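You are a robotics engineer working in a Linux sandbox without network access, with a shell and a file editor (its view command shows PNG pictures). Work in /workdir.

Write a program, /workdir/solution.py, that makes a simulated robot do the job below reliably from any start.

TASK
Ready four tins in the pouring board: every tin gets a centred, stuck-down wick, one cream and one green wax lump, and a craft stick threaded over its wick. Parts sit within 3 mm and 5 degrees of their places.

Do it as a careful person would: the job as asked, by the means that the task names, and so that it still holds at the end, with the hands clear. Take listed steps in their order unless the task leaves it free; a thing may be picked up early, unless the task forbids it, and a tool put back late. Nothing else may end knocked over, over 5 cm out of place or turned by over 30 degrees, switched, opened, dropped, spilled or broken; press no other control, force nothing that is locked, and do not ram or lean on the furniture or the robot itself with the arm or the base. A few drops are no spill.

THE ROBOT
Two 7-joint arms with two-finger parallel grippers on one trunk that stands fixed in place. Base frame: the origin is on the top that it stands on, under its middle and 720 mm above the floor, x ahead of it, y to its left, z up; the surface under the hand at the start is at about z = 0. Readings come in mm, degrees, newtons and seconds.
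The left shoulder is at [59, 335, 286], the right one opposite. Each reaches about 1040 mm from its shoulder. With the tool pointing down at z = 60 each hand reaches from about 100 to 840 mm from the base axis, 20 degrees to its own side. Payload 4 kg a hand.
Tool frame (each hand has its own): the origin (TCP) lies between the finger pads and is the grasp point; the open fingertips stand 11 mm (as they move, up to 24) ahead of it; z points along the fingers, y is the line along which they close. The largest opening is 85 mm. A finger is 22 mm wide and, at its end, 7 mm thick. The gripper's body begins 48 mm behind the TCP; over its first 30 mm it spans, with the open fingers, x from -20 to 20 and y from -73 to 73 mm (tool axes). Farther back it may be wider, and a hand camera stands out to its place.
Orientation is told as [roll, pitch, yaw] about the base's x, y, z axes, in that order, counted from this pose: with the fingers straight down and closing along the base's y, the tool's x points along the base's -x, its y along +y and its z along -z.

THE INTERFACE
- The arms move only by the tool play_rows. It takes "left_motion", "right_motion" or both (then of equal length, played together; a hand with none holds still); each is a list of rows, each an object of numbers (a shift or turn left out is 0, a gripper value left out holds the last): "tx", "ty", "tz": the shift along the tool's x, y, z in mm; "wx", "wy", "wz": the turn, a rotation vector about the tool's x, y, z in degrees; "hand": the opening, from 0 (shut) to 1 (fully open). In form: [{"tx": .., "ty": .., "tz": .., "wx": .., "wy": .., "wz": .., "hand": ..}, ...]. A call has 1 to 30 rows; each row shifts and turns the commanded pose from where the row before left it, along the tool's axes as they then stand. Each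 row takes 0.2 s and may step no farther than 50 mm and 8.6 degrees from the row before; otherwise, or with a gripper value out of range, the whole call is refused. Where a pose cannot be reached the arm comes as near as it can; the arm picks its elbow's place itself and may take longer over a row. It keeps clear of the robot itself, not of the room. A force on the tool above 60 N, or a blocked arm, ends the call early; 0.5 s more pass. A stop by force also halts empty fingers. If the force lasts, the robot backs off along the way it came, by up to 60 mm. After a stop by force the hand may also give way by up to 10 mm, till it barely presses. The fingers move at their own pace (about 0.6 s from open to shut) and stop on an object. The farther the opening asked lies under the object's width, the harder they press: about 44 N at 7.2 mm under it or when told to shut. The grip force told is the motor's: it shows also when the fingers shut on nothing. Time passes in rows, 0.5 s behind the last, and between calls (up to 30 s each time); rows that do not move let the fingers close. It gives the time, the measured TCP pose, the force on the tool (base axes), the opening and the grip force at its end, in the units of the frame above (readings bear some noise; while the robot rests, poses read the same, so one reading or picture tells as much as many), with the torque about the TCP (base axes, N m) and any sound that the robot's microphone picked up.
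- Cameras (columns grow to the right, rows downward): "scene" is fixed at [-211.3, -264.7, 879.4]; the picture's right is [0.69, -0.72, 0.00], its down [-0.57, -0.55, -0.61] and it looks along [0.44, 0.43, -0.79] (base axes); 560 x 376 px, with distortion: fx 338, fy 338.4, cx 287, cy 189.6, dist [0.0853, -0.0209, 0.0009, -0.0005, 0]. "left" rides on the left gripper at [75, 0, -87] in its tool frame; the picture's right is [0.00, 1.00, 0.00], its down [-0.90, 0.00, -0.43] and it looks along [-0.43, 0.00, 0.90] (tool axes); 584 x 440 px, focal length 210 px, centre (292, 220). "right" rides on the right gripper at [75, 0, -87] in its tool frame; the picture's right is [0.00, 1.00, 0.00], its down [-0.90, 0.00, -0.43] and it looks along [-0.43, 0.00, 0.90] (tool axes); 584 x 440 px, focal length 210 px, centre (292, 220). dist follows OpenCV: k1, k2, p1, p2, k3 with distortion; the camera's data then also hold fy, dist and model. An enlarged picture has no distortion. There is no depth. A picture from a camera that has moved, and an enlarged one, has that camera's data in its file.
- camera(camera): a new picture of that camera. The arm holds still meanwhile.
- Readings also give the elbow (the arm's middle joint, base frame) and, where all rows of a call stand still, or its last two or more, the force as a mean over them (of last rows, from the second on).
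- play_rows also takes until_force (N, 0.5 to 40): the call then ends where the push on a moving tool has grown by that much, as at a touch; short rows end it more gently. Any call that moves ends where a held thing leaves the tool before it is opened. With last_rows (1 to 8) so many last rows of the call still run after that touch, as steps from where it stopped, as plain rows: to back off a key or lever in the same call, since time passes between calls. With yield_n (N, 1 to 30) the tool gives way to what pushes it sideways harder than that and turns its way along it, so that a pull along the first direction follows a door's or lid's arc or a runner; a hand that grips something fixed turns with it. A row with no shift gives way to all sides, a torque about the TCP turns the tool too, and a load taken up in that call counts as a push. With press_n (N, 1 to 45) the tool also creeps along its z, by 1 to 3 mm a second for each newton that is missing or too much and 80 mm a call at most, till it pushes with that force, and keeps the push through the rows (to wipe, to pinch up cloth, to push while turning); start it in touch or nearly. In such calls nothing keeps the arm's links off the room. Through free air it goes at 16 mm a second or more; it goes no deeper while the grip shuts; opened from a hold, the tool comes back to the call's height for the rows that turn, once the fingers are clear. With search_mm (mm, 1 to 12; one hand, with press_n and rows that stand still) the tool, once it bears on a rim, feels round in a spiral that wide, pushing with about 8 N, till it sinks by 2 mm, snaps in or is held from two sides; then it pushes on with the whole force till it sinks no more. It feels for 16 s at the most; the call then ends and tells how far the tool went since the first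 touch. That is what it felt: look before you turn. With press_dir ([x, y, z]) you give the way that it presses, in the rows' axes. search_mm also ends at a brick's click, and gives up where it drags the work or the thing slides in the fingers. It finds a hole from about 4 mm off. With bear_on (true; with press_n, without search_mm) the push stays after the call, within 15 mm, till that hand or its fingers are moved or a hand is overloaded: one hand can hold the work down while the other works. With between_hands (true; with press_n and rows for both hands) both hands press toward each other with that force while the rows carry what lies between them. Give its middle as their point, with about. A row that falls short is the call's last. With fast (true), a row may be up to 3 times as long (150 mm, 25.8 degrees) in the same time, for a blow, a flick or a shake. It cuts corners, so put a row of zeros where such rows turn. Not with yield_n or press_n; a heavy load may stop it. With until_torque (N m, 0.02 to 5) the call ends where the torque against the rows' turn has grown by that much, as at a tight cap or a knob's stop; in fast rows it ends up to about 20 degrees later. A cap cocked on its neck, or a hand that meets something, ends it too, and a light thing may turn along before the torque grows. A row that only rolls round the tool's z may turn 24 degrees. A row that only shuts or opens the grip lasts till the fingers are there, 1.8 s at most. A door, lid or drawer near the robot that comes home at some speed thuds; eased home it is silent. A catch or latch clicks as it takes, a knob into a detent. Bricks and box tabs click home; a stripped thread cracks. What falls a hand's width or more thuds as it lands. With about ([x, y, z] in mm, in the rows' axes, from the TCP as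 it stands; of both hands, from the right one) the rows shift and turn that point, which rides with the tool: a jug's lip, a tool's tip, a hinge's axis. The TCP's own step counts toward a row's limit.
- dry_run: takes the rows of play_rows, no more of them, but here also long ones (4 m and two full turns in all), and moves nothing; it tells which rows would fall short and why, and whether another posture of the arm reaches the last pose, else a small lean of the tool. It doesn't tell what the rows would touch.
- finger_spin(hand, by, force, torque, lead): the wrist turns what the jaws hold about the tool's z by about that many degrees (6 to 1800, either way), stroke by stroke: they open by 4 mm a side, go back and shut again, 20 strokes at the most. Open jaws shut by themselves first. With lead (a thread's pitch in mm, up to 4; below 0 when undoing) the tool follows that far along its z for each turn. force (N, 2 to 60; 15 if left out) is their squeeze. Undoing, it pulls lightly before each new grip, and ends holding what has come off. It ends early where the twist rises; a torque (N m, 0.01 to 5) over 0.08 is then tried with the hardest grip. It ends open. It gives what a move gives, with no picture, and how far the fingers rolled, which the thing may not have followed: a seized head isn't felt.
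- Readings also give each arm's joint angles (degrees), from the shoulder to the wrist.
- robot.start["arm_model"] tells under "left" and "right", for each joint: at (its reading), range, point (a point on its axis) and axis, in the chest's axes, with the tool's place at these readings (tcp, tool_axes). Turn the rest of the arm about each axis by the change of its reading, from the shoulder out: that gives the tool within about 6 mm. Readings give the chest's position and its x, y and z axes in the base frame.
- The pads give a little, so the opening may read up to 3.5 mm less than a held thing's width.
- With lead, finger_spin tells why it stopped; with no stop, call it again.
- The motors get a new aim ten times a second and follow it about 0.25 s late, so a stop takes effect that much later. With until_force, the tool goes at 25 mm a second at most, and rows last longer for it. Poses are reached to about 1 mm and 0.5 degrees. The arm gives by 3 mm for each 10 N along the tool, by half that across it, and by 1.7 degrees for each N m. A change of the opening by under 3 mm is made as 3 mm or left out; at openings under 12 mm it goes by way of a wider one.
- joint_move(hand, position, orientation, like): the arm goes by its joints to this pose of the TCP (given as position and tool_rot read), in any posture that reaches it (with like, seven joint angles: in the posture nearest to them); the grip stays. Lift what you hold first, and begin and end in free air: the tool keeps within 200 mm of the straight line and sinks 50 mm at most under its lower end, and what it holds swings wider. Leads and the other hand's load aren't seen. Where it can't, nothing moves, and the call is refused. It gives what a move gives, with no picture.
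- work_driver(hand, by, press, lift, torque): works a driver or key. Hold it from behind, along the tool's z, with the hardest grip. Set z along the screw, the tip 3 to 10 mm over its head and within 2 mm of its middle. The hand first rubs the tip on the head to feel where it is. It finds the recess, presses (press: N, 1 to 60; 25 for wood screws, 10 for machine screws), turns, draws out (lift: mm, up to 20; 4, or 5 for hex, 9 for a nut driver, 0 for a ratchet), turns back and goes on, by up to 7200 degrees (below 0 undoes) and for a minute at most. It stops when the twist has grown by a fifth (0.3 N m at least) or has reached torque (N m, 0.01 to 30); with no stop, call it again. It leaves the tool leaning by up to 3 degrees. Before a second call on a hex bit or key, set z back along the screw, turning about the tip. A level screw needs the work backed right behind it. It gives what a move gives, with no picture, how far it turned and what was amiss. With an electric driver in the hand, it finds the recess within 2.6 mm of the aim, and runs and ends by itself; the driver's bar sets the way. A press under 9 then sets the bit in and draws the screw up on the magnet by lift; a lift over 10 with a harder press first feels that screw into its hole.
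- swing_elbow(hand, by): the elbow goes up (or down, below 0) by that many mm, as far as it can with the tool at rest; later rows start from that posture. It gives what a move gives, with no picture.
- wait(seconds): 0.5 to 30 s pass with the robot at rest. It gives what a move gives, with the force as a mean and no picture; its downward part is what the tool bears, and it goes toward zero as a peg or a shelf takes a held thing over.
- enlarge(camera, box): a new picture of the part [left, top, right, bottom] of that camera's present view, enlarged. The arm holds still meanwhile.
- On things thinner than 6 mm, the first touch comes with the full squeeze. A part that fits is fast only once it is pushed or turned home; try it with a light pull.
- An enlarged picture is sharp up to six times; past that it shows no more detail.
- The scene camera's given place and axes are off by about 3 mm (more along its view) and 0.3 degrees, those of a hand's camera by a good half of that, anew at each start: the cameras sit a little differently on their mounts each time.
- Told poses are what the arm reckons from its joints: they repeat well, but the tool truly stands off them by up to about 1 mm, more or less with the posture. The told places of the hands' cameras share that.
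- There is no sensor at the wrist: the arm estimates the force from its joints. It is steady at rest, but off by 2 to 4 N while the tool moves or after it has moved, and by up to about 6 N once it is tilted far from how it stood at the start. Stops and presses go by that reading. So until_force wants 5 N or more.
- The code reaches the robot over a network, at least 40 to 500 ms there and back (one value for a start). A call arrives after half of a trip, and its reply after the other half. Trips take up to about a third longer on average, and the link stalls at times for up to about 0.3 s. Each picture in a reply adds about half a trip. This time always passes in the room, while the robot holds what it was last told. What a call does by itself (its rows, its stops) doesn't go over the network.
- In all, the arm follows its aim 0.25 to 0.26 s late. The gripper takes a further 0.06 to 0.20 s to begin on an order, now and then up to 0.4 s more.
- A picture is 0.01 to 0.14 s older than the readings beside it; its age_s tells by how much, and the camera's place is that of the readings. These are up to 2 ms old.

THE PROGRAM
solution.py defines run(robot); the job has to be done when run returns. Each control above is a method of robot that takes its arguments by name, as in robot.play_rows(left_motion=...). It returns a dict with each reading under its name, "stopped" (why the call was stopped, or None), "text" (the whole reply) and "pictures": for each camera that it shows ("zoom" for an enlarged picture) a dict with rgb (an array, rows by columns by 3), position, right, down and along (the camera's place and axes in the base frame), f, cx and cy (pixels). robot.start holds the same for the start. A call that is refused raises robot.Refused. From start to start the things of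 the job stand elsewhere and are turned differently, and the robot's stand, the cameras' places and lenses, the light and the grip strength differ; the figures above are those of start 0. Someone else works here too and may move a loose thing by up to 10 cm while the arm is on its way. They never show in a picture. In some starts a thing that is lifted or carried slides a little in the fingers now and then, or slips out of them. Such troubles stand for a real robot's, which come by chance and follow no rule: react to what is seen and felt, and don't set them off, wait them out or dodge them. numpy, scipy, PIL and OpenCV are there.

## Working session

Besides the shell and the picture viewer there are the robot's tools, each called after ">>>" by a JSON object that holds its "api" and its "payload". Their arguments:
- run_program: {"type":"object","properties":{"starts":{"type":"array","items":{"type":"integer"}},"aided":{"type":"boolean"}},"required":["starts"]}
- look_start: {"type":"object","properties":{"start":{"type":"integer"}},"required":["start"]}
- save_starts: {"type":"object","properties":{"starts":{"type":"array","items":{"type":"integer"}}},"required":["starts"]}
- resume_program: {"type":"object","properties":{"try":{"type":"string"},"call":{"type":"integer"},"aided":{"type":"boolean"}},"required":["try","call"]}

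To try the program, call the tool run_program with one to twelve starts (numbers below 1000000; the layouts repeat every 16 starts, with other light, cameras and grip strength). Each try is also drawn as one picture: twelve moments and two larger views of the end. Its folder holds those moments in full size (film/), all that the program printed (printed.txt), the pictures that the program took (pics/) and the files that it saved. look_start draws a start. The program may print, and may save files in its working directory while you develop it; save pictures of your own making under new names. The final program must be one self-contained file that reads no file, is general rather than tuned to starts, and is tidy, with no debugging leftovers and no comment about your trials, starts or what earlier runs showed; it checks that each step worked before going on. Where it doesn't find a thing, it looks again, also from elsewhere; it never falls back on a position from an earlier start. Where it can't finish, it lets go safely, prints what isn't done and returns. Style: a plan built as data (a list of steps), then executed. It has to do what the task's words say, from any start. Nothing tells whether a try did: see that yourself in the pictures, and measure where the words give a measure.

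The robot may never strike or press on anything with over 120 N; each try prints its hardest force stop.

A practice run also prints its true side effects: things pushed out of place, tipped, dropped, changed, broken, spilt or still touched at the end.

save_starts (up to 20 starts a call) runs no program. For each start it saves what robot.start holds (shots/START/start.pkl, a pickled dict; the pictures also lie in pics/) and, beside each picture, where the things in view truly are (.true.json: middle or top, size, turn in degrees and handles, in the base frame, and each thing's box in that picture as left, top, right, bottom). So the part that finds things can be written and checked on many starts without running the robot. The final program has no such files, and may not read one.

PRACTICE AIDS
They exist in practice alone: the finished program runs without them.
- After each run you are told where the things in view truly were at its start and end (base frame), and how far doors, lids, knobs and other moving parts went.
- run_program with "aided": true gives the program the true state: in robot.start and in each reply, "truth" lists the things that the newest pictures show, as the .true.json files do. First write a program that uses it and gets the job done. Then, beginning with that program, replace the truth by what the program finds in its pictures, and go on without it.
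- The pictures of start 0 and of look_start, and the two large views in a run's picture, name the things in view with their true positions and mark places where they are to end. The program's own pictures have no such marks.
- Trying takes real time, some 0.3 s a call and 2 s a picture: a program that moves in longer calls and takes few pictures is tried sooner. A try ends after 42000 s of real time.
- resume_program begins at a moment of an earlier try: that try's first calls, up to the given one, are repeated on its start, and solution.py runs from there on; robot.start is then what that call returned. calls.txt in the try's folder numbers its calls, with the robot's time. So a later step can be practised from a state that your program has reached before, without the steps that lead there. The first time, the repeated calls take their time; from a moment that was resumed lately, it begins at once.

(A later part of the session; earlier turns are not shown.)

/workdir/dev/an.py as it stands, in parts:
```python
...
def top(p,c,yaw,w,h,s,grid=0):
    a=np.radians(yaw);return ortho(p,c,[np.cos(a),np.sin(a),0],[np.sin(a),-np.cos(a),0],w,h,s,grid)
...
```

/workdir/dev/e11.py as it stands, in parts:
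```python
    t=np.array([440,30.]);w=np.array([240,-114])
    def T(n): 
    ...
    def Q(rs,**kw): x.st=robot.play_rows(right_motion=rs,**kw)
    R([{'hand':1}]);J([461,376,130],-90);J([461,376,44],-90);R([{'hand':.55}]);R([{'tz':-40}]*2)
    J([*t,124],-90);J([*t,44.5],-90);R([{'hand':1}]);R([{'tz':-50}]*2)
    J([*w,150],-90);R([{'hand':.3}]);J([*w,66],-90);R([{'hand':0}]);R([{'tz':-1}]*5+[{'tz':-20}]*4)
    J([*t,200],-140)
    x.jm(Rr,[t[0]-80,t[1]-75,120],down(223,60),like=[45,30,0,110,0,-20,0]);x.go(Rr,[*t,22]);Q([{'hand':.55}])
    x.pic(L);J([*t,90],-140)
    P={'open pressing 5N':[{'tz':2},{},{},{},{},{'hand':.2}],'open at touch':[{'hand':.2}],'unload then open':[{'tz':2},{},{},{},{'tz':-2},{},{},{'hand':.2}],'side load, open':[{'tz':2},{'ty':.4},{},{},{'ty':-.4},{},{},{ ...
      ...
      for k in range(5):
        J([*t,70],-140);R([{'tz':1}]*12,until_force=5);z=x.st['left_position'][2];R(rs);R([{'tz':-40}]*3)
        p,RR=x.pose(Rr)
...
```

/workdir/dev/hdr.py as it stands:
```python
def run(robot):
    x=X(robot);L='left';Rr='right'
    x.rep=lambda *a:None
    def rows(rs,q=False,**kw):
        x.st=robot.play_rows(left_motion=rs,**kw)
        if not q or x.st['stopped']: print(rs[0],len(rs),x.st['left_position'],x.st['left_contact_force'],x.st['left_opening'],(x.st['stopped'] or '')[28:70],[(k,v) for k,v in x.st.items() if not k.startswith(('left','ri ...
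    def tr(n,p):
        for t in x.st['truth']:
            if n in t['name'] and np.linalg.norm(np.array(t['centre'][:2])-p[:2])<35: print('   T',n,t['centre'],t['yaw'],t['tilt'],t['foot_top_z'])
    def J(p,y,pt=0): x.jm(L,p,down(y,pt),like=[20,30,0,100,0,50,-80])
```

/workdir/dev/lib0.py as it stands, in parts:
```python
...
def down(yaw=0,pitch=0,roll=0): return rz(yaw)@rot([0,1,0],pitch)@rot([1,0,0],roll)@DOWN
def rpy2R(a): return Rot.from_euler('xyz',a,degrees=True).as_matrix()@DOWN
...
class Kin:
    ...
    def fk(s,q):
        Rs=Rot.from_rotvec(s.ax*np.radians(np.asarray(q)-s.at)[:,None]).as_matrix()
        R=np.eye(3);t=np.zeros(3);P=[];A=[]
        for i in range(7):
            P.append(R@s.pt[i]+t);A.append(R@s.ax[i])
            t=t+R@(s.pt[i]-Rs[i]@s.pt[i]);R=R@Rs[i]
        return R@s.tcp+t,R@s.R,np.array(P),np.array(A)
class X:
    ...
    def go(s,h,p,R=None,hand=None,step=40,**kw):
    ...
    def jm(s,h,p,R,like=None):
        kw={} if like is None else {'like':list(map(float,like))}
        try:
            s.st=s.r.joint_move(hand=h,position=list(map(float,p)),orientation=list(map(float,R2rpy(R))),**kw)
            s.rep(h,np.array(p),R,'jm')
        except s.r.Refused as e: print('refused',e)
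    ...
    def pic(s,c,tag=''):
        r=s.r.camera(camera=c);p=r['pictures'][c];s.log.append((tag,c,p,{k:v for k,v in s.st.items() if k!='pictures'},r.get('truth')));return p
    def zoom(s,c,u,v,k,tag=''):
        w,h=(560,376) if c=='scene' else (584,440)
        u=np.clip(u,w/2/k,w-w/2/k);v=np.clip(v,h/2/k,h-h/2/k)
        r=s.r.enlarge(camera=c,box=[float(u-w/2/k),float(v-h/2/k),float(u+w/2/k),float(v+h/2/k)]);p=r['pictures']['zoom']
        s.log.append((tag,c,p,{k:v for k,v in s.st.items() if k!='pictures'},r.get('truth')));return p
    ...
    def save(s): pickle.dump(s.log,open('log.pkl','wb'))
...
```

>>> {"api": "resume_program", "payload": {"try": "009_start4", "call": 43, "aided": true}}

```text
start 4: the program ran to its end; ended at 456 s after 180 calls; force stops 0; side effects: pour wick is still touched; picture: runs/014_start4/film.png
truly, at the start (base frame, mm): pouring board middle [268.0, 118.0, 9.0], turned 30.0 degrees; sticky-footed wick middle [240.0, -114.0, 37.0], turned 5.0 degrees; soy wax lump middle [501.0, 192.0, 9.0], turned 107.0 degrees; green wax lump middle [303.0, 642.0, 9.0], turned -104.0 degrees; drilled craft stick middle [469.0, -144.0, 15.0], turned -119.0 degrees; small gold tin middle [461.0, 376.0, 20.0], turned 91.0 degrees; sticky-footed wick middle [244.0, -159.0, 37.0], turned 5.0 degrees; soy wax lump middle [154.0, 672.0, 9.0], turned -15.0 degrees; green wax lump middle [458.0, 446.0, 9.0], turned -68.0 degrees; drilled craft stick middle [445.0, -186.0, 15.0], turned -119.0 degrees; small gold tin middle [271.0, 369.0, 20.0], turned 113.0 degrees; sticky-footed wick middle [247.0, -205.0, 37.0], turned 5.0 degrees; soy wax lump middle [376.0, 551.0, 15.0], turned -92.0 degrees; green wax lump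 middle [450.0, 311.0, 9.0], turned 58.0 degrees; drilled craft stick middle [422.0, -228.0, 15.0], turned -119.0 degrees; small gold tin middle [427.0, 622.0, 20.0], turned -131.0 degrees
truly, at the end (base frame, mm): pouring board middle [276.0, 107.0, 9.0], turned 35.0 degrees; soy wax lump middle [501.0, 192.0, 9.0], turned 107.0 degrees; green wax lump middle [303.0, 642.0, 9.0], turned -104.0 degrees; drilled craft stick middle [469.0, -144.0, 15.0], turned -119.0 degrees; small gold tin middle [369.0, 172.0, 28.0], turned 40.0 degrees; sticky-footed wick middle [242.0, -157.0, 37.0], turned 5.0 degrees; soy wax lump middle [154.0, 672.0, 9.0], turned -15.0 degrees; drilled craft stick middle [445.0, -186.0, 15.0], turned -119.0 degrees; small gold tin middle [271.0, 369.0, 20.0], turned 113.0 degrees; sticky-footed wick middle [246.0, -203.0, 37.0], turned 5.0 degrees; green wax lump middle [450.0, 311.0, 9.0], turned 58.0 degrees; drilled craft stick middle [422.0, -228.0, 15.0], turned -119.0 degrees; small gold tin middle [427.0, 622.0, 20.0], turned -131.0 degrees; sticky-footed wick middle [251.0, -249.0, 37.0], turned 5.0 degrees; green wax lump middle [174.0, 330.0, 9.0], turned 45.0 degrees; drilled craft stick middle [399.0, -270.0, 15.0], turned -119.0 degrees
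refused it found no way there; nothing moved
refused it found no way there; nothing moved
refused it found no way there; nothing moved
open pressing 5N 187.9 tilts 0 0 312.1
refused it found no way there; nothing moved
open pressing 5N 65.4 tilts 0 0 312.1
refused it found no way there; nothing moved
open pressing 5N 66.3 tilts 0 0 312.1
refused it found no way there; nothing moved
open pressing 5N 66.2 tilts 0 0 312.1
refused it found no way there; nothing moved
open pressing 5N 66.0 tilts 0 0 312.1
refused it found no way there; nothing moved
open at touch 66.0 tilts 0 0 313.4
refused it found no way there; nothing moved
open at touch 66.0 tilts 0 0 313.4
refused it found no way there; nothing moved
open at touch 65.9 tilts 0 0 313.4
refused it found no way there; nothing moved
open at touch 65.7 tilts 0 0 312.5
refused it found no way there; nothing moved
open at touch 65.9 tilts 0 0 312.5
refused it found no way there; nothing moved
unload then open 65.6 tilts 0 0 312.5
refused it found no way there; nothing moved
unload then open 65.9 tilts 0 0 312.5
refused it found no way there; nothing moved
unload then open 66.2 tilts 0 0 312.5
refused it found no way there; nothing moved
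unload then open 66.2 tilts 0 0 312.5
refused it found no way there; nothing moved
unload then open 65.7 tilts 0 0 313.8
refused it found no way there; nothing moved
side load, open 66.5 tilts 0 0 313.8
refused it found no way there; nothing moved
side load, open 65.6 tilts 0 0 314.7
refused it found no way there; nothing moved
side load, open 65.7 tilts 0 0 314.7
refused it found no way there; nothing moved
side load, open 65.8 tilts 0 0 315.1
refused it found no way there; nothing moved
side load, open 65.9 tilts 0 0 315.1
```

```bash
cd /workdir; sed -i 's/x.pic(L);J(\[\*t,90\],-140)/x.zoom(L,292,150,3);x.go(L,[*t,90],down(-140));print(x.st["left_position"],x.st["right_position"],x.st["right_opening"],T("tin"))/; s/J(\[\*t,70\],-140);/x.go(L,[*t,70],down(-140));/; s/J(\[\*b\[.centre.\]\[:2\],66\],-140)/x.go(L,[*b["centre"][:2],66],down(-140))/; s/if abs(a\[.tilt.\]-b\[.tilt.\])>4/if a["tilt"]<20 or abs(a["tilt"]-b["tilt"])>4/' dev/e11.py; cat dev/lib0.py dev/hdr.py dev/e11.py > solution.py
```

```text
(no output)
```

>>> {"api": "resume_program", "payload": {"try": "009_start4", "call": 43, "aided": true}}

```text
start 4: the program ran to its end; ended at 149 s after 26 calls; force stops 0; side effects: none; picture: runs/015_start4/film.png
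truly, at the start (base frame, mm): pouring board middle [268.0, 118.0, 9.0], turned 30.0 degrees; sticky-footed wick middle [240.0, -114.0, 37.0], turned 5.0 degrees; soy wax lump middle [501.0, 192.0, 9.0], turned 107.0 degrees; green wax lump middle [303.0, 642.0, 9.0], turned -104.0 degrees; drilled craft stick middle [469.0, -144.0, 15.0], turned -119.0 degrees; small gold tin middle [461.0, 376.0, 20.0], turned 91.0 degrees; sticky-footed wick middle [244.0, -159.0, 37.0], turned 5.0 degrees; soy wax lump middle [154.0, 672.0, 9.0], turned -15.0 degrees; green wax lump middle [458.0, 446.0, 9.0], turned -68.0 degrees; drilled craft stick middle [445.0, -186.0, 15.0], turned -119.0 degrees; small gold tin middle [271.0, 369.0, 20.0], turned 113.0 degrees; sticky-footed wick middle [247.0, -205.0, 37.0], turned 5.0 degrees; soy wax lump middle [376.0, 551.0, 15.0], turned -92.0 degrees; green wax lump middle [450.0, 311.0, 9.0], turned 58.0 degrees; drilled craft stick middle [422.0, -228.0, 15.0], turned -119.0 degrees; small gold tin middle [427.0, 622.0, 20.0], turned -131.0 degrees
truly, at the end (base frame, mm): pouring board middle [276.0, 107.0, 9.0], turned 35.0 degrees; sticky-footed wick middle [441.0, 21.0, 34.0], turned -30.0 degrees; soy wax lump middle [501.0, 192.0, 9.0], turned 107.0 degrees; drilled craft stick middle [469.0, -144.0, 15.0], turned -119.0 degrees; small gold tin middle [369.0, 172.0, 28.0], turned 40.0 degrees; sticky-footed wick middle [244.0, -159.0, 37.0], turned 4.0 degrees; soy wax lump middle [154.0, 672.0, 9.0], turned -15.0 degrees; green wax lump middle [458.0, 446.0, 9.0], turned -68.0 degrees; drilled craft stick middle [445.0, -186.0, 15.0], turned -119.0 degrees; small gold tin middle [271.0, 369.0, 20.0], turned 113.0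 degrees; sticky-footed wick middle [247.0, -205.0, 37.0], turned 4.0 degrees; soy wax lump middle [376.0, 551.0, 15.0], turned -92.0 degrees; green wax lump middle [450.0, 311.0, 9.0], turned 58.0 degrees; drilled craft stick middle [422.0, -228.0, 15.0], turned -119.0 degrees; sticky-footed wick middle [251.0, -251.0, 37.0], turned 4.0 degrees; soy wax lump middle [339.0, 405.0, 9.0], turned 168.0 degrees
refused it found no way there; nothing moved
[441.2, 23.3, 109.5] [447.4, -69.2, 55.5] 44.8 {'name': 'small gold tin', 'centre': [369.0, 172.0, 28.0], 'size': [59.0, 59.0, 40.0], 'yaw': 40.0, 'tilt': 0, 'foot_top_z': [8.0, 48.0]}
open pressing 5N 98.7 tilts 0 0 167.4
```

```bash
cd /workdir; python3 - <<'E'
s=open('dev/e11.py').read()
s=s.replace('[440,30.]','[520,70.]').replace("    J([*t,200],-140)\n","    J([350,300,200],-90)\n").replace("[t[0]-80,t[1]-75,120]","[*t,110]").replace("x.zoom(L,292,150,3);","x.go(L,[*t,200],down(-140));x.zoom(L,292,150,3);")
open('dev/e11.py','w').write(s)
E
cat dev/lib0.py dev/hdr.py dev/e11.py > solution.py
```

```text
(no output)
```

>>> {"api": "resume_program", "payload": {"try": "009_start4", "call": 43, "aided": true}}

```text
start 4: the program ran to its end; ended at 157 s after 27 calls; force stops 0; side effects: none; picture: runs/016_start4/film.png
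truly, at the start (base frame, mm): pouring board middle [268.0, 118.0, 9.0], turned 30.0 degrees; sticky-footed wick middle [240.0, -114.0, 37.0], turned 5.0 degrees; soy wax lump middle [501.0, 192.0, 9.0], turned 107.0 degrees; green wax lump middle [303.0, 642.0, 9.0], turned -104.0 degrees; drilled craft stick middle [469.0, -144.0, 15.0], turned -119.0 degrees; small gold tin middle [461.0, 376.0, 20.0], turned 91.0 degrees; sticky-footed wick middle [244.0, -159.0, 37.0], turned 5.0 degrees; soy wax lump middle [154.0, 672.0, 9.0], turned -15.0 degrees; green wax lump middle [458.0, 446.0, 9.0], turned -68.0 degrees; drilled craft stick middle [445.0, -186.0, 15.0], turned -119.0 degrees; small gold tin middle [271.0, 369.0, 20.0], turned 113.0 degrees; sticky-footed wick middle [247.0, -205.0, 37.0], turned 5.0 degrees; soy wax lump middle [376.0, 551.0, 15.0], turned -92.0 degrees; green wax lump middle [450.0, 311.0, 9.0], turned 58.0 degrees; drilled craft stick middle [422.0, -228.0, 15.0], turned -119.0 degrees; small gold tin middle [427.0, 622.0, 20.0], turned -131.0 degrees
truly, at the end (base frame, mm): pouring board middle [276.0, 107.0, 9.0], turned 35.0 degrees; sticky-footed wick middle [521.0, 70.0, 34.0], turned -42.0 degrees; soy wax lump middle [501.0, 192.0, 9.0], turned 107.0 degrees; small gold tin middle [369.0, 172.0, 28.0], turned 40.0 degrees; sticky-footed wick middle [244.0, -159.0, 37.0], turned 5.0 degrees; soy wax lump middle [154.0, 672.0, 9.0], turned -15.0 degrees; green wax lump middle [458.0, 446.0, 9.0], turned -68.0 degrees; small gold tin middle [271.0, 369.0, 20.0], turned 113.0 degrees; sticky-footed wick middle [247.0, -205.0, 37.0], turned 5.0 degrees; green wax lump middle [450.0, 311.0, 9.0], turned 58.0 degrees;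 drilled craft stick middle [422.0, -228.0, 15.0], turned -119.0 degrees; sticky-footed wick middle [251.0, -251.0, 37.0], turned 5.0 degrees; soy wax lump middle [339.0, 405.0, 9.0], turned 168.0 degrees; green wax lump middle [174.0, 330.0, 9.0], turned 45.0 degrees; drilled craft stick middle [399.0, -270.0, 15.0], turned -119.0 degrees; stick board middle [434.0, -207.0, 7.0], turned -119.0 degrees
[520.3, 70.8, 90.3] [520.1, 70.0, 21.8] 47.2 {'name': 'small gold tin', 'centre': [369.0, 172.0, 28.0], 'size': [59.0, 59.0, 40.0], 'yaw': 40.0, 'tilt': 0, 'foot_top_z': [8.0, 48.0]}
open pressing 5N 72.8 tilts 0 0 183.2
```

View /workdir/runs/016_start4/film.png

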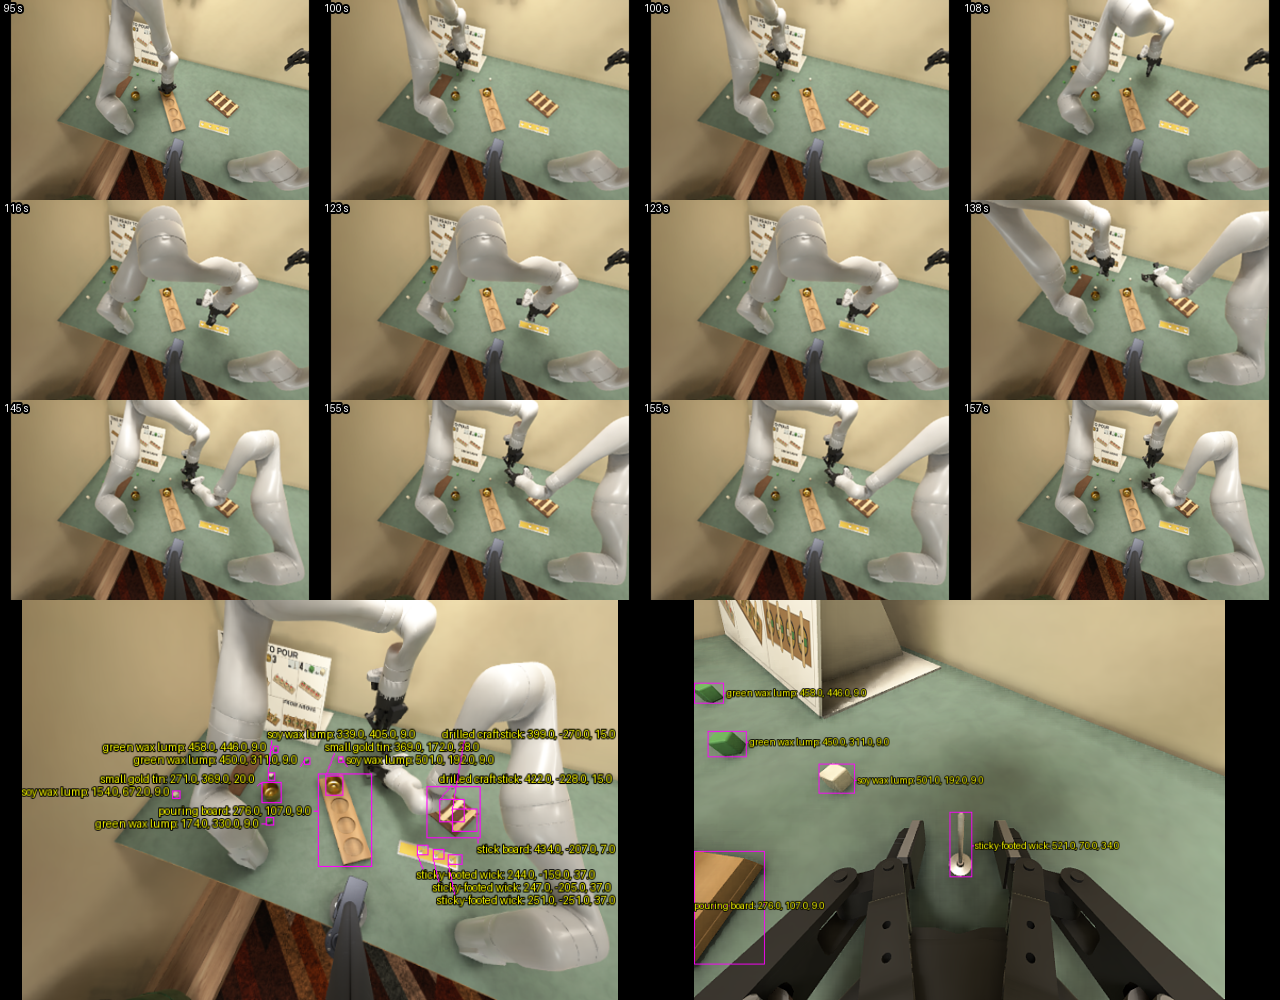

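```bash
cd /workdir; python3 - <<'E'
s=open('dev/e11.py').read()
s=s.replace("J([461,376,130],-90);J([461,376,44],-90)","J([400,400,150],-90);J([427,622,130],0);J([427,622,44],0)").replace("J([*t,124],-90);","J([400,300,124],-90);J([*t,124],-90);").replace("[*w,66]","[*w,76]").replace("[*t,70]","[*t,80]").replace("[:2],66]","[:2],75]").replace("z=x.st['left_position'][2]","z=(x.st['left_position'][2],str(x.st['stopped'])[30:50])")
open('dev/e11.py','w').write(s)
E
cat dev/lib0.py dev/hdr.py dev/e11.py > solution.py
```

```text
(no output)
```

>>> {"api": "resume_program", "payload": {"try": "009_start4", "call": 43, "aided": true}}

```text
start 4: the program ran to its end; ended at 194 s after 45 calls; force stops 0; side effects: pour tin is still touched; picture: runs/017_start4/film.png
truly, at the start (base frame, mm): pouring board middle [268.0, 118.0, 9.0], turned 30.0 degrees; sticky-footed wick middle [240.0, -114.0, 37.0], turned 5.0 degrees; soy wax lump middle [501.0, 192.0, 9.0], turned 107.0 degrees; green wax lump middle [303.0, 642.0, 9.0], turned -104.0 degrees; drilled craft stick middle [469.0, -144.0, 15.0], turned -119.0 degrees; small gold tin middle [461.0, 376.0, 20.0], turned 91.0 degrees; sticky-footed wick middle [244.0, -159.0, 37.0], turned 5.0 degrees; soy wax lump middle [154.0, 672.0, 9.0], turned -15.0 degrees; green wax lump middle [458.0, 446.0, 9.0], turned -68.0 degrees; drilled craft stick middle [445.0, -186.0, 15.0], turned -119.0 degrees; small gold tin middle [271.0, 369.0, 20.0], turned 113.0 degrees; sticky-footed wick middle [247.0, -205.0, 37.0], turned 5.0 degrees; soy wax lump middle [376.0, 551.0, 15.0], turned -92.0 degrees; green wax lump middle [450.0, 311.0, 9.0], turned 58.0 degrees; drilled craft stick middle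 [422.0, -228.0, 15.0], turned -119.0 degrees; small gold tin middle [427.0, 622.0, 20.0], turned -131.0 degrees
truly, at the end (base frame, mm): pouring board middle [276.0, 107.0, 9.0], turned 35.0 degrees; sticky-footed wick middle [535.0, 58.0, 37.0], turned -23.0 degrees; soy wax lump middle [501.0, 192.0, 9.0], turned 107.0 degrees; small gold tin middle [369.0, 172.0, 28.0], turned 40.0 degrees; sticky-footed wick middle [244.0, -159.0, 37.0], turned 5.0 degrees; soy wax lump middle [154.0, 672.0, 9.0], turned -15.0 degrees; green wax lump middle [458.0, 446.0, 9.0], turned -68.0 degrees; small gold tin middle [271.0, 369.0, 20.0], turned 113.0 degrees; sticky-footed wick middle [247.0, -205.0, 37.0], turned 5.0 degrees; green wax lump middle [450.0, 311.0, 9.0], turned 58.0 degrees; drilled craft stick middle [422.0, -228.0, 15.0], turned -119.0 degrees; small gold tin middle [520.0, 70.0, 20.0], turned 143.0 degrees; sticky-footed wick middle [251.0, -251.0, 37.0], turned 5.0 degrees; soy wax lump middle [339.0, 405.0, 9.0], turned 168.0 degrees; green wax lump middle [174.0, 330.0, 9.0], turned 45.0 degrees; drilled craft stick middle [399.0, -270.0, 15.0], turned -119.0 degrees
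[519.5, 70.3, 90.1] [519.8, 69.4, 21.8] 57.9 {'name': 'small gold tin', 'centre': [521.0, 71.0, 20.0], 'size': [59.0, 59.0, 40.0], 'yaw': 143.0, 'tilt': 0, 'foot_top_z': [0.0, 40.0]}
open pressing 5N (74.9, ' the force on the to') tilts 51 51 16.2
open pressing 5N (79.9, 'the force on the too') tilts 51 51 17.1
open pressing 5N (75.0, 'the force on the too') tilts 52 62 30.5
```

```bash
cd /workdir; cat > dev/e12.py <<'E'
    t=np.array([520.5,70.5])
    def T(n): 
        return min([q for q in x.st['truth'] if n in q['name']],key=lambda q:np.linalg.norm(np.array(q['centre'][:2])-t))
    def R(rs,**kw): x.st=robot.play_rows(left_motion=rs,**kw)
    def Q(rs,**kw): x.st=robot.play_rows(right_motion=rs,**kw)
    x.zoom(L,292,150,3);R([{}])
    O={'hand':.16}
    def touch(n=12): R([{'tz':1}]*n,until_force=6);return x.st['left_position'][2]
    def p1(): z=touch();R([{'tz':2},{},{},{},{},O]);return z
    def p2(): z=touch();R([O]);return z
    def p3(): z=touch();R([{'tz':2},{},{},{},{'tz':-2},{},{},O]);return z
    def p4(): z=touch();R([{'tz':5}]+[{}]*15+[O]);return z
    def p6():
        p2();R([{'hand':.07}]);R([{'tz':15}]*3);z=touch();R([{'tz':1.5},{},{},{},{},{'tz':-3}]);return z
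    def p7(): x.go(L,[*t,75.8],down(-140));z=x.st['left_position'][2];R([O]+[{}]*10);return z
    for k in range(5):
      for f in (p1,p2,p3,p4,p6,p7):
        b=T('wick')
        if b['tilt']>8: print('fell');return
        x.go(L,[*b['centre'][:2],120],down(-140));x.go(L,[*b['centre'][:2],75],down(-140));R([{'hand':0}]+[{'tz':-1}]*5+[{'tz':-10}])
        x.go(L,[*t,85],down(-140));x.go(L,[*t,80],down(-140));z=f();R([{'tz':-40}]*3)
        x.go(L,[*t,200],down(-140))
        Q([{'tx':34.6,'tz':-20}]*2+[{'wz':15}]*4+[{}]*2);a,b=T('tin'),T('wick')
        d=np.linalg.norm(np.array(a['centre'])-b['centre'])
        print(f.__name__,z,'STUCK' if d<19 and abs(a['tilt']-b['tilt'])<3 else 'free',a['tilt'],b['tilt'])
        Q([{'wz':-15}]*4+[{'tx':-34.6,'tz':20}]*2)
E
cat dev/lib0.py dev/hdr.py dev/e12.py > solution.py; tail -1 runs/017_start4/calls.txt
```

```text
88 193.9 s play_rows
```

>>> {"api": "resume_program", "payload": {"try": "017_start4", "call": 88, "aided": true}}

```text
start 4: the program ran to its end; ended at 842 s after 352 calls; force stops 5, the hardest at 70 N; side effects: pour tin is still touched; picture: runs/018_start4/film.png
truly, at the start (base frame, mm): pouring board middle [268.0, 118.0, 9.0], turned 30.0 degrees; sticky-footed wick middle [240.0, -114.0, 37.0], turned 5.0 degrees; soy wax lump middle [501.0, 192.0, 9.0], turned 107.0 degrees; green wax lump middle [303.0, 642.0, 9.0], turned -104.0 degrees; drilled craft stick middle [469.0, -144.0, 15.0], turned -119.0 degrees; small gold tin middle [461.0, 376.0, 20.0], turned 91.0 degrees; sticky-footed wick middle [244.0, -159.0, 37.0], turned 5.0 degrees; soy wax lump middle [154.0, 672.0, 9.0], turned -15.0 degrees; green wax lump middle [458.0, 446.0, 9.0], turned -68.0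 degrees; drilled craft stick middle [445.0, -186.0, 15.0], turned -119.0 degrees; small gold tin middle [271.0, 369.0, 20.0], turned 113.0 degrees; sticky-footed wick middle [247.0, -205.0, 37.0], turned 5.0 degrees; soy wax lump middle [376.0, 551.0, 15.0], turned -92.0 degrees; green wax lump middle [450.0, 311.0, 9.0], turned 58.0 degrees; drilled craft stick middle [422.0, -228.0, 15.0], turned -119.0 degrees; small gold tin middle [427.0, 622.0, 20.0], turned -131.0 degrees
truly, at the end (base frame, mm): pouring board middle [276.0, 107.0, 9.0], turned 35.0 degrees; sticky-footed wick middle [525.0, 50.0, 38.0], turned 29.0 degrees; soy wax lump middle [501.0, 192.0, 9.0], turned 107.0 degrees; small gold tin middle [369.0, 172.0, 28.0], turned 40.0 degrees; sticky-footed wick middle [244.0, -159.0, 37.0], turned 4.0 degrees; soy wax lump middle [154.0, 672.0, 9.0], turned -15.0 degrees; green wax lump middle [458.0, 446.0, 9.0], turned -68.0 degrees; small gold tin middle [271.0, 369.0, 20.0], turned 113.0 degrees; sticky-footed wick middle [247.0, -205.0, 37.0], turned 4.0 degrees; green wax lump middle [450.0, 311.0, 9.0], turned 58.0 degrees; drilled craft stick middle [422.0, -228.0, 15.0], turned -119.0 degrees; small gold tin middle [507.0, 59.0, 22.0], turned 143.0 degrees; sticky-footed wick middle [251.0, -251.0, 37.0], turned 4.0 degrees; soy wax lump middle [339.0, 405.0, 9.0], turned 168.0 degrees; green wax lump middle [174.0, 330.0, 9.0], turned 45.0 degrees; drilled craft stick middle [399.0, -270.0, 15.0], turned -119.0 degrees
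p1 75.6 free 52 62
p2 75.4 free 52 62
p3 75.4 free 52 62
p4 75.7 STUCK 52 52
p6 69.8 free 53 63
p7 75.6 free 53 64
p1 75.4 STUCK 53 53
p2 74.7 free 53 63
p3 75.2 free 53 63
p4 74.9 STUCK 53 53
p6 64.8 free 55 65
p7 76.6 free 55 64
p1 76.0 STUCK 55 55
p2 75.1 free 54 64
p3 74.7 free 54 64
p4 75.7 free 54 54
p6 63.9 free 55 3
p7 75.8 free 55 64
p1 75.0 free 55 55
p2 74.2 free 54 64
p3 76.1 free 54 71
p4 88.2 free 55 64
p6 64.0 free 55 6
p7 75.5 free 55 65
p1 73.5 free 55 55
p2 74.2 free 55 65
p3 74.4 free 55 65
p4 75.4 free 55 55
p6 63.8 free 56 8
p7 75.2 free 56 66
```

```bash
cd /workdir
python3 - <<'E'
import pickle,numpy as np
from scipy.spatial.transform import Rotation as Rot
np.set_printoptions(suppress=True,precision=2,linewidth=200)
exec(open('dev/lib0.py').read())
for s in range(0,16,2):
    d=pickle.load(open(f'shots/{s}/start.pkl','rb'));o=[]
    for h in ('left','right'):
        p=d['pictures'][h];R=rpy2R(d[h+'_tool_rot'])
        o+=[R.T@(p['position']-d[h+'_position']),(R.T@p['along'])*100,(R.T@p['right'])*100]
    print(*o)
for h in ('left','right'):
    k=Kin(d['arm_model'][h],np.array(d['chest position']));print(*k.fk(np.zeros(7)),sep='\n')
L=pickle.load(open('runs/005_start4/log.pkl','rb'))
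for l in L[:7]:
    h=l[1];p=l[2];d=l[3];R=rpy2R(d[h+'_tool_rot']);print(h,R.T@(p['position']-d[h+'_position']),(R.T@p['along'])*100)
E
```

```text
[ 75.9   0.3 -87.2] [-43.13  -0.04  90.22] [  0.08 100.     0.08] [ 74.5  -0.2 -88.4] [-43.11  -0.02  90.23] [  0.09 100.     0.07]
[ 75.7   0.4 -87.2] [-43.21   0.11  90.19] [  0.03 100.    -0.12] [ 74.5  -0.3 -88.5] [-43.19   0.03  90.2 ] [  0.03 100.    -0.03]
[ 75.8  -0.2 -87.1] [-43.06  -0.08  90.25] [  0.06 100.     0.12] [ 74.6   -0.27 -88.8 ] [-43.02  -0.03  90.28] [  0.03 100.     0.04]
[ 75.8   0.3 -87.3] [-43.14   0.01  90.22] [  0.1  100.     0.03] [ 74.6   -0.07 -88.2 ] [-43.11  -0.04  90.24] [  0.03 100.     0.05]
[ 75.85  -0.18 -86.93] [-42.91  -0.04  90.33] [  0.06 100.     0.08] [ 74.3   -0.38 -88.5 ] [-42.83   0.    90.36] [  0.19 100.     0.1 ]
[ 75.9   0.1 -87.3] [-43.17   0.03  90.2 ] [  0.09 100.     0.  ] [ 74.7   -0.12 -88.3 ] [-43.19  -0.08  90.19] [ -0.06 100.     0.05]
[ 75.85  -0.1  -87.33] [-43.01   0.09  90.29] [ -0.04 100.    -0.12] [ 74.95  -0.4  -88.43] [-43.03  -0.03  90.27] [ -0.22 100.    -0.08]
[ 76.1   0.1 -87.3] [-42.87   0.09  90.34] [  0.16 100.    -0.03] [ 74.5  -0.4 -88.2] [-42.89   0.01  90.33] [  0.21 100.     0.08]
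[  60.19  328.84 1330.73]
[[-1.  0.  0.]
 [-0. -1.  0.]
 [ 0.  0.  1.]]
[[  60.    330.    157.7 ]
 [  59.97  335.34  286.  ]
 [  59.95  341.75  496.44]
 [  60.02  335.39  706.83]
 [  60.07  329.    915.22]
 [  60.07  328.81 1021.23]
 [  60.13  328.72 1188.73]]
[[ 0.  0. -1.]
 [-0.  1.  0.]
 [ 0. -0.  1.]
 [ 0.  1.  0.]
 [ 0.  0.  1.]
 [ 0.  1. -0.]
 [ 0.  0.  1.]]
[  59.98 -328.63 1330.71]
[[-1.  0. -0.]
 [-0. -1. -0.]
 [-0. -0.  1.]]
[[  60.   -330.    157.7 ]
 [  59.97 -335.38  286.  ]
 [  59.97 -341.75  496.4 ]
 [  59.96 -335.38  706.81]
 [  59.95 -328.99  915.29]
 [  60.05 -328.86 1021.21]
 [  60.01 -328.66 1188.61]]
[[ 0.  0.  1.]
 [ 0.  1.  0.]
 [ 0. -0. -1.]
 [-0.  1.  0.]
 [-0.  0. -1.]
 [ 0.  1.  0.]
 [ 0.  0. -1.]]
left [ 75.8    0.35 -86.82] [-43.32  -0.08  90.13]
left [ 75.59   0.27 -87.53] [-42.97   0.08  90.3 ]
left [ 75.59   0.27 -87.53] [-42.98   0.07  90.3 ]
left [ 75.69   0.27 -87.63] [-42.98   0.07  90.29]
left [ 75.69   0.27 -87.63] [-42.99   0.07  90.29]
right [ 74.6   -0.59 -88.8 ] [-42.85  -0.1   90.35]
right [ 74.5   -0.55 -88.6 ] [-42.83   0.07  90.36]
```

```bash
cd /workdir
cat > dev/e13.py <<'E'
    x.jm(Rr,[330,-250,400],down(90),like=[15,0,0,90,0,90,90])
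    x.jm(L,[330,330,430],down(-30),like=[0,0,0,90,0,90,-150]);x.pic(L)
    for y,q in ((-120,-60),(150,30),(60,120)):
        x.jm(L,[330,330,430],down(y),like=[0,0,0,90,0,90,q]);x.pic(L)
    x.pic(Rr)
    print(x.st['left_joint angles'],x.st['right_joint angles'])
    x.save()
E
cat dev/lib0.py dev/hdr.py dev/e13.py > solution.py
```

```text
(no output)
```

>>> {"api": "run_program", "payload": {"starts": [0,1,2,5,6,13], "aided": true}}

```text
start 0: the program ran to its end; ended at 30 s after 10 calls; force stops 0; side effects: none; picture: runs/019_start0/film.png
truly, at the start (base frame, mm): pouring board middle [521.0, 112.0, 9.0], turned -15.0 degrees; sticky-footed wick middle [101.0, -23.0, 37.0], turned 15.0 degrees; soy wax lump middle [375.0, 516.0, 15.0], turned -88.0 degrees; green wax lump middle [336.0, 650.0, 9.0], turned 132.0 degrees; drilled craft stick middle [431.0, -57.0, 15.0], turned -60.0 degrees; small gold tin middle [166.0, 244.0, 20.0], turned 22.0 degrees; sticky-footed wick middle [113.0, -68.0, 37.0], turned 15.0 degrees; soy wax lump middle [434.0, 355.0, 9.0], turned -87.0 degrees; drilled craft stick middle [455.0, -99.0, 15.0], turned -60.0 degrees; small gold tin middle [287.0, 152.0, 20.0], turned -23.0 degrees; sticky-footed wick middle [125.0, -112.0, 37.0], turned 15.0 degrees; soy wax lump middle [479.0, 350.0, 9.0], turned -80.0 degrees; drilled craft stick middle [479.0, -140.0, 15.0], turned -60.0 degrees; small gold tin middle [328.0, 254.0, 20.0], turned -51.0 degrees; sticky-footed wick middle [136.0, -157.0, 37.0], turned 15.0 degrees; soy wax lump middle [377.0, 387.0, 9.0], turned -105.0 degrees
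truly, at the end (base frame, mm): pouring board middle [521.0, 112.0, 9.0], turned -15.0 degrees; small gold tin middle [133.0, 421.0, 20.0], turned -128.0 degrees; sticky-footed wick middle [101.0, -23.0, 37.0], turned 15.0 degrees; soy wax lump middle [375.0, 516.0, 15.0], turned -88.0 degrees; green wax lump middle [336.0, 650.0, 9.0], turned 132.0 degrees; drilled craft stick middle [431.0, -57.0, 15.0], turned -60.0 degrees; small gold tin middle [166.0, 244.0, 20.0], turned 22.0 degrees; sticky-footed wick middle [113.0, -68.0, 37.0], turned 15.0 degrees; soy wax lump middle [434.0, 355.0, 9.0], turned -87.0 degrees; green wax lump middle [167.0, 588.0, 9.0], turned 108.0 degrees; drilled craft stick middle [455.0, -99.0, 15.0], turned -60.0 degrees; small gold tin middle [287.0, 152.0, 20.0], turned -23.0 degrees; sticky-footed wick middle [125.0, -112.0, 37.0], turned 15.0 degrees; soy wax lump middle [479.0, 350.0, 9.0], turned -80.0 degrees; green wax lump middle [126.0, 499.0, 9.0], turned -131.0 degrees; drilled craft stick middle [479.0, -140.0, 15.0], turned -60.0 degrees
[2.4, -5.9, 2.5, 89.5, 0.0, 96.4, 120.1] [-101.6, -40.7, -53.7, 92.3, -34.0, 110.8, -47.9]

start 1: the program ran to its end; ended at 29 s after 10 calls; force stops 0; side effects: none; picture: runs/019_start1/film.png
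truly, at the start (base frame, mm): pouring board middle [393.0, 220.0, 9.0], turned -30.0 degrees; small gold tin middle [798.0, 403.0, 20.0], turned -14.0 degrees; sticky-footed wick middle [205.0, 208.0, 37.0], turned -72.0 degrees; soy wax lump middle [423.0, 455.0, 9.0], turned -88.0 degrees; green wax lump middle [600.0, 423.0, 9.0], turned -163.0 degrees; drilled craft stick middle [324.0, 70.0, 15.0], turned -129.0 degrees; small gold tin middle [612.0, 534.0, 20.0], turned -9.0 degrees; soy wax lump middle [587.0, 687.0, 9.0], turned -123.0 degrees; green wax lump middle [713.0, 527.0, 15.0], turned 174.0 degrees; drilled craft stick middle [294.0, 32.0, 15.0], turned -129.0 degrees; small gold tin middle [616.0, 307.0, 20.0], turned -87.0 degrees; sticky-footed wick middle [118.0, 179.0, 37.0], turned -72.0 degrees; soy wax lump middle [493.0, 536.0, 9.0], turned -170.0 degrees; green wax lump middle [766.0, 514.0, 15.0], turned -26.0 degrees; drilled craft stick middle [263.0, -5.0, 15.0], turned -129.0 degrees; small gold tin middle [504.0, 354.0, 20.0], turned -48.0 degrees
truly, at the end (base frame, mm): pouring board middle [393.0, 220.0, 9.0], turned -30.0 degrees; small gold tin middle [798.0, 403.0, 20.0], turned -14.0 degrees; sticky-footed wick middle [205.0, 208.0, 37.0], turned -72.0 degrees; soy wax lump middle [423.0, 455.0, 9.0], turned -88.0 degrees; green wax lump middle [600.0, 423.0, 9.0], turned -163.0 degrees; drilled craft stick middle [324.0, 70.0, 15.0], turned -129.0 degrees; small gold tin middle [612.0, 534.0, 20.0], turned -9.0 degrees; sticky-footed wick middle [161.0, 193.0, 37.0], turned -72.0 degrees; soy wax lump middle [587.0, 687.0, 9.0], turned -123.0 degrees; green wax lump middle [713.0, 527.0, 15.0], turned 174.0 degrees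; drilled craft stick middle [294.0, 32.0, 15.0], turned -129.0 degrees; small gold tin middle [616.0, 307.0, 20.0], turned -87.0 degrees; sticky-footed wick middle [118.0, 179.0, 37.0], turned -72.0 degrees; soy wax lump middle [493.0, 536.0, 9.0], turned -170.0 degrees; green wax lump middle [766.0, 514.0, 15.0], turned -26.0 degrees; drilled craft stick middle [263.0, -5.0, 15.0], turned -129.0 degrees
[6.9, -6.1, 6.3, 89.7, 0.4, 96.3, 119.5] [-101.2, -40.7, -53.6, 92.4, -34.0, 110.5, -47.9]

start 2: the program ran to its end; ended at 29 s after 10 calls; force stops 0; side effects: none; picture: runs/019_start2/film.png
truly, at the start (base frame, mm): pouring board middle [272.0, 374.0, 9.0], turned 48.0 degrees; small gold tin middle [433.0, 253.0, 20.0], turned -30.0 degrees; sticky-footed wick middle [260.0, 180.0, 37.0], turned -51.0 degrees; soy wax lump middle [684.0, 698.0, 9.0], turned 23.0 degrees; green wax lump middle [355.0, 330.0, 9.0], turned -104.0 degrees; drilled craft stick middle [390.0, 50.0, 15.0], turned -136.0 degrees; small gold tin middle [584.0, 748.0, 20.0], turned -122.0 degrees; sticky-footed wick middle [224.0, 151.0, 37.0], turned -51.0 degrees; soy wax lump middle [606.0, 453.0, 9.0], turned 139.0 degrees; green wax lump middle [584.0, 581.0, 9.0], turned -132.0 degrees; drilled craft stick middle [355.0, 17.0, 15.0], turned -136.0 degrees; small gold tin middle [412.0, 140.0, 20.0], turned -169.0 degrees; sticky-footed wick middle [188.0, 122.0, 37.0], turned -51.0 degrees; soy wax lump middle [516.0, 461.0, 9.0], turned 77.0 degrees; green wax lump middle [702.0, 358.0, 9.0], turned 99.0 degrees; drilled craft stick middle [321.0, -16.0, 15.0], turned -136.0 degrees
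truly, at the end (base frame, mm): pouring board middle [272.0, 374.0, 9.0], turned 48.0 degrees; small gold tin middle [433.0, 253.0, 20.0], turned -30.0 degrees; sticky-footed wick middle [260.0, 180.0, 37.0], turned -51.0 degrees; soy wax lump middle [684.0, 698.0, 9.0], turned 23.0 degrees; green wax lump middle [355.0, 330.0, 9.0], turned -104.0 degrees; drilled craft stick middle [390.0, 50.0, 15.0], turned -136.0 degrees; small gold tin middle [584.0, 748.0, 20.0], turned -122.0 degrees; sticky-footed wick middle [224.0, 151.0, 37.0], turned -51.0 degrees; soy wax lump middle [606.0, 453.0, 9.0], turned 139.0 degrees; green wax lump middle [584.0, 581.0, 9.0], turned -132.0 degrees; drilled craft stick middle [355.0, 17.0, 15.0], turned -136.0 degrees; small gold tin middle [412.0, 140.0, 20.0], turned -169.0 degrees; sticky-footed wick middle [188.0, 122.0, 37.0], turned -51.0 degrees; soy wax lump middle [516.0, 461.0, 9.0], turned 77.0 degrees; green wax lump middle [702.0, 358.0, 9.0], turned 99.0 degrees; drilled craft stick middle [321.0, -16.0, 15.0], turned -136.0 degrees
[3.1, -5.8, 2.9, 89.5, 0.3, 96.4, 119.8] [-101.5, -40.9, -53.1, 92.6, -34.3, 110.9, -47.5]

start 5: the program ran to its end; ended at 28 s after 10 calls; force stops 0; side effects: none; picture: runs/019_start5/film.png
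truly, at the start (base frame, mm): pouring board middle [456.0, 387.0, 9.0], turned 31.0 degrees; small gold tin middle [471.0, 594.0, 20.0], turned -48.0 degrees; sticky-footed wick middle [235.0, 251.0, 37.0], turned -17.0 degrees; soy wax lump middle [798.0, 645.0, 15.0], turned -51.0 degrees; green wax lump middle [803.0, 564.0, 15.0], turned -123.0 degrees; drilled craft stick middle [439.0, 107.0, 15.0], turned -138.0 degrees; small gold tin middle [627.0, 533.0, 20.0], turned -112.0 degrees; sticky-footed wick middle [221.0, 208.0, 37.0], turned -17.0 degrees; soy wax lump middle [691.0, 321.0, 9.0], turned -59.0 degrees; green wax lump middle [575.0, 598.0, 9.0], turned -115.0 degrees; drilled craft stick middle [403.0, 75.0, 15.0], turned -138.0 degrees; small gold tin middle [748.0, 525.0, 20.0], turned -33.0 degrees; sticky-footed wick middle [208.0, 164.0, 37.0], turned -17.0 degrees; soy wax lump middle [941.0, 661.0, 9.0], turned 117.0 degrees; green wax lump middle [681.0, 444.0, 9.0], turned 75.0 degrees; drilled craft stick middle [367.0, 43.0, 15.0], turned -138.0 degrees
truly, at the end (base frame, mm): pouring board middle [456.0, 387.0, 9.0], turned 31.0 degrees; small gold tin middle [471.0, 594.0, 20.0], turned -48.0 degrees; sticky-footed wick middle [235.0, 251.0, 37.0], turned -17.0 degrees; soy wax lump middle [798.0, 645.0, 15.0], turned -51.0 degrees; drilled craft stick middle [439.0, 107.0, 15.0], turned -138.0 degrees; small gold tin middle [627.0, 533.0, 20.0], turned -112.0 degrees; sticky-footed wick middle [221.0, 208.0, 37.0], turned -17.0 degrees; soy wax lump middle [691.0, 321.0, 9.0], turned -59.0 degrees; green wax lump middle [575.0, 598.0, 9.0], turned -115.0 degrees; drilled craft stick middle [403.0, 75.0, 15.0], turned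 -138.0 degrees; small gold tin middle [748.0, 525.0, 20.0], turned -33.0 degrees; sticky-footed wick middle [208.0, 164.0, 37.0], turned -17.0 degrees; soy wax lump middle [941.0, 661.0, 9.0], turned 117.0 degrees; green wax lump middle [681.0, 444.0, 9.0], turned 75.0 degrees; drilled craft stick middle [367.0, 43.0, 15.0], turned -138.0 degrees; small gold tin middle [647.0, 748.0, 20.0], turned -47.0 degrees
[4.1, -6.0, 3.5, 89.6, 0.5, 96.2, 119.5] [-101.4, -40.7, -53.5, 92.6, -34.2, 110.6, -47.9]

start 6: the program ran to its end; ended at 42 s after 10 calls; force stops 0; side effects: none; picture: runs/019_start6/film.png
truly, at the start (base frame, mm): pouring board middle [270.0, 11.0, 9.0], turned -79.0 degrees; small gold tin middle [351.0, 556.0, 20.0], turned -33.0 degrees; soy wax lump middle [160.0, 120.0, 9.0], turned 53.0 degrees; green wax lump middle [168.0, 382.0, 9.0], turned 41.0 degrees; drilled craft stick middle [357.0, -262.0, 15.0], turned -53.0 degrees; small gold tin middle [543.0, -42.0, 20.0], turned -69.0 degrees; sticky-footed wick middle [193.0, -271.0, 37.0], turned 29.0 degrees; soy wax lump middle [441.0, -7.0, 9.0], turned -113.0 degrees; green wax lump middle [249.0, 298.0, 9.0], turned -172.0 degrees; drilled craft stick middle [386.0, -301.0, 15.0], turned -53.0 degrees; small gold tin middle [375.0, 284.0, 20.0], turned 117.0 degrees; sticky-footed wick middle [215.0, -312.0, 37.0], turned 29.0 degrees; soy wax lump middle [488.0, 370.0, 9.0], turned 19.0 degrees; green wax lump middle [286.0, 356.0, 15.0], turned 175.0 degrees; drilled craft stick middle [415.0, -339.0, 15.0], turned -53.0 degrees; small gold tin middle [571.0, 60.0, 20.0], turned 164.0 degrees
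truly, at the end (base frame, mm): pouring board middle [270.0, 11.0, 9.0], turned -79.0 degrees; small gold tin middle [351.0, 556.0, 20.0], turned -33.0 degrees; sticky-footed wick middle [170.0, -231.0, 37.0], turned 29.0 degrees; soy wax lump middle [160.0, 120.0, 9.0], turned 53.0 degrees; green wax lump middle [168.0, 382.0, 9.0], turned 41.0 degrees; drilled craft stick middle [357.0, -262.0, 15.0], turned -53.0 degrees; small gold tin middle [543.0, -42.0, 20.0], turned -69.0 degrees; sticky-footed wick middle [193.0, -271.0, 37.0], turned 29.0 degrees; soy wax lump middle [441.0, -7.0, 9.0], turned -113.0 degrees; green wax lump middle [249.0, 298.0, 9.0], turned -172.0 degrees; drilled craft stick middle [386.0, -301.0, 15.0], turned -53.0 degrees; small gold tin middle [375.0, 284.0, 20.0], turned 117.0 degrees; sticky-footed wick middle [215.0, -312.0, 37.0], turned 29.0 degrees; soy wax lump middle [488.0, 370.0, 9.0], turned 19.0 degrees; green wax lump middle [286.0, 356.0, 15.0], turned 175.0 degrees; drilled craft stick middle [415.0, -339.0, 15.0], turned -53.0 degrees
[7.0, -6.0, 6.1, 89.6, 0.8, 96.4, 118.8] [-101.8, -41.1, -53.2, 92.5, -34.2, 111.1, -47.3]

start 13: the program ran to its end; ended at 28 s after 10 calls; force stops 0; side effects: none; picture: runs/019_start13/film.png
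truly, at the start (base frame, mm): pouring board middle [427.0, 279.0, 9.0], turned -18.0 degrees; sticky-footed wick middle [244.0, 102.0, 37.0], turned -20.0 degrees; green wax lump middle [454.0, 854.0, 9.0], turned 22.0 degrees; drilled craft stick middle [367.0, 49.0, 15.0], turned -72.0 degrees; small gold tin middle [175.0, 326.0, 20.0], turned -52.0 degrees; sticky-footed wick middle [228.0, 59.0, 37.0], turned -20.0 degrees; soy wax lump middle [321.0, 713.0, 15.0], turned -128.0 degrees; green wax lump middle [322.0, 579.0, 9.0], turned 88.0 degrees; drilled craft stick middle [381.0, 3.0, 15.0], turned -72.0 degrees; small gold tin middle [439.0, 506.0, 20.0], turned -20.0 degrees; sticky-footed wick middle [212.0, 16.0, 37.0], turned -20.0 degrees; soy wax lump middle [351.0, 438.0, 9.0], turned -13.0 degrees; green wax lump middle [353.0, 475.0, 9.0], turned -51.0 degrees; drilled craft stick middle [396.0, -43.0, 15.0], turned -72.0 degrees; small gold tin middle [252.0, 826.0, 20.0], turned 4.0 degrees; sticky-footed wick middle [196.0, -27.0, 37.0], turned -20.0 degrees
truly, at the end (base frame, mm): pouring board middle [427.0, 279.0, 9.0], turned -18.0 degrees; small gold tin middle [66.0, 669.0, 20.0], turned -115.0 degrees; sticky-footed wick middle [244.0, 102.0, 37.0], turned -20.0 degrees; soy wax lump middle [99.0, 494.0, 9.0], turned 105.0 degrees; green wax lump middle [454.0, 854.0, 9.0], turned 22.0 degrees; drilled craft stick middle [367.0, 49.0, 15.0], turned -72.0 degrees; small gold tin middle [175.0, 326.0, 20.0], turned -52.0 degrees; sticky-footed wick middle [228.0, 59.0, 37.0], turned -20.0 degrees; soy wax lump middle [321.0, 713.0, 15.0], turned -128.0 degrees; green wax lump middle [322.0, 579.0, 9.0], turned 88.0 degrees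; drilled craft stick middle [381.0, 3.0, 15.0], turned -72.0 degrees; small gold tin middle [439.0, 506.0, 20.0], turned -20.0 degrees; sticky-footed wick middle [212.0, 16.0, 37.0], turned -20.0 degrees; soy wax lump middle [351.0, 438.0, 9.0], turned -13.0 degrees; green wax lump middle [353.0, 475.0, 9.0], turned -51.0 degrees; drilled craft stick middle [396.0, -43.0, 15.0], turned -72.0 degrees
[6.9, -5.9, 6.2, 89.5, 0.6, 96.5, 119.1] [-101.3, -40.8, -53.6, 92.4, -34.0, 110.6, -47.8]
```

```bash
cd /workdir/dev; python3 -c "
from an import *
import glob
ims=[]
for d in sorted(glob.glob('../runs/*'))[-6:]:
    L=pickle.load(open(d+'/log.pkl','rb'))
    S=[];W=[]
    for l in L:
        p=l[2];S.append(top(p,[450,300,0],-90,1700,1500,1/3))
        v,u=np.mgrid[:440,:584];w=(255-np.hypot(u-292,v-130)*.5);w[p['rgb'].max(2)<70]=1
        W.append(top(dict(p,rgb=w.astype(np.uint8)),[450,300,0],-90,1700,1500,1/3))
    k=np.argmax(W,0);im=np.take_along_axis(np.array(S),k[None,...,None],0)[0].copy()
    for X in range(-200,1200,200):
        for Y in range(-400,1200,200): cv2.drawMarker(im,(int((1150-Y)/3),int((1200-X)/3)),(255,0,0) if X==0 or Y==0 else (0,0,255),0,5)
    ims.append(im)
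save(ims,W=1750)
"
```

```text
(no output)
```

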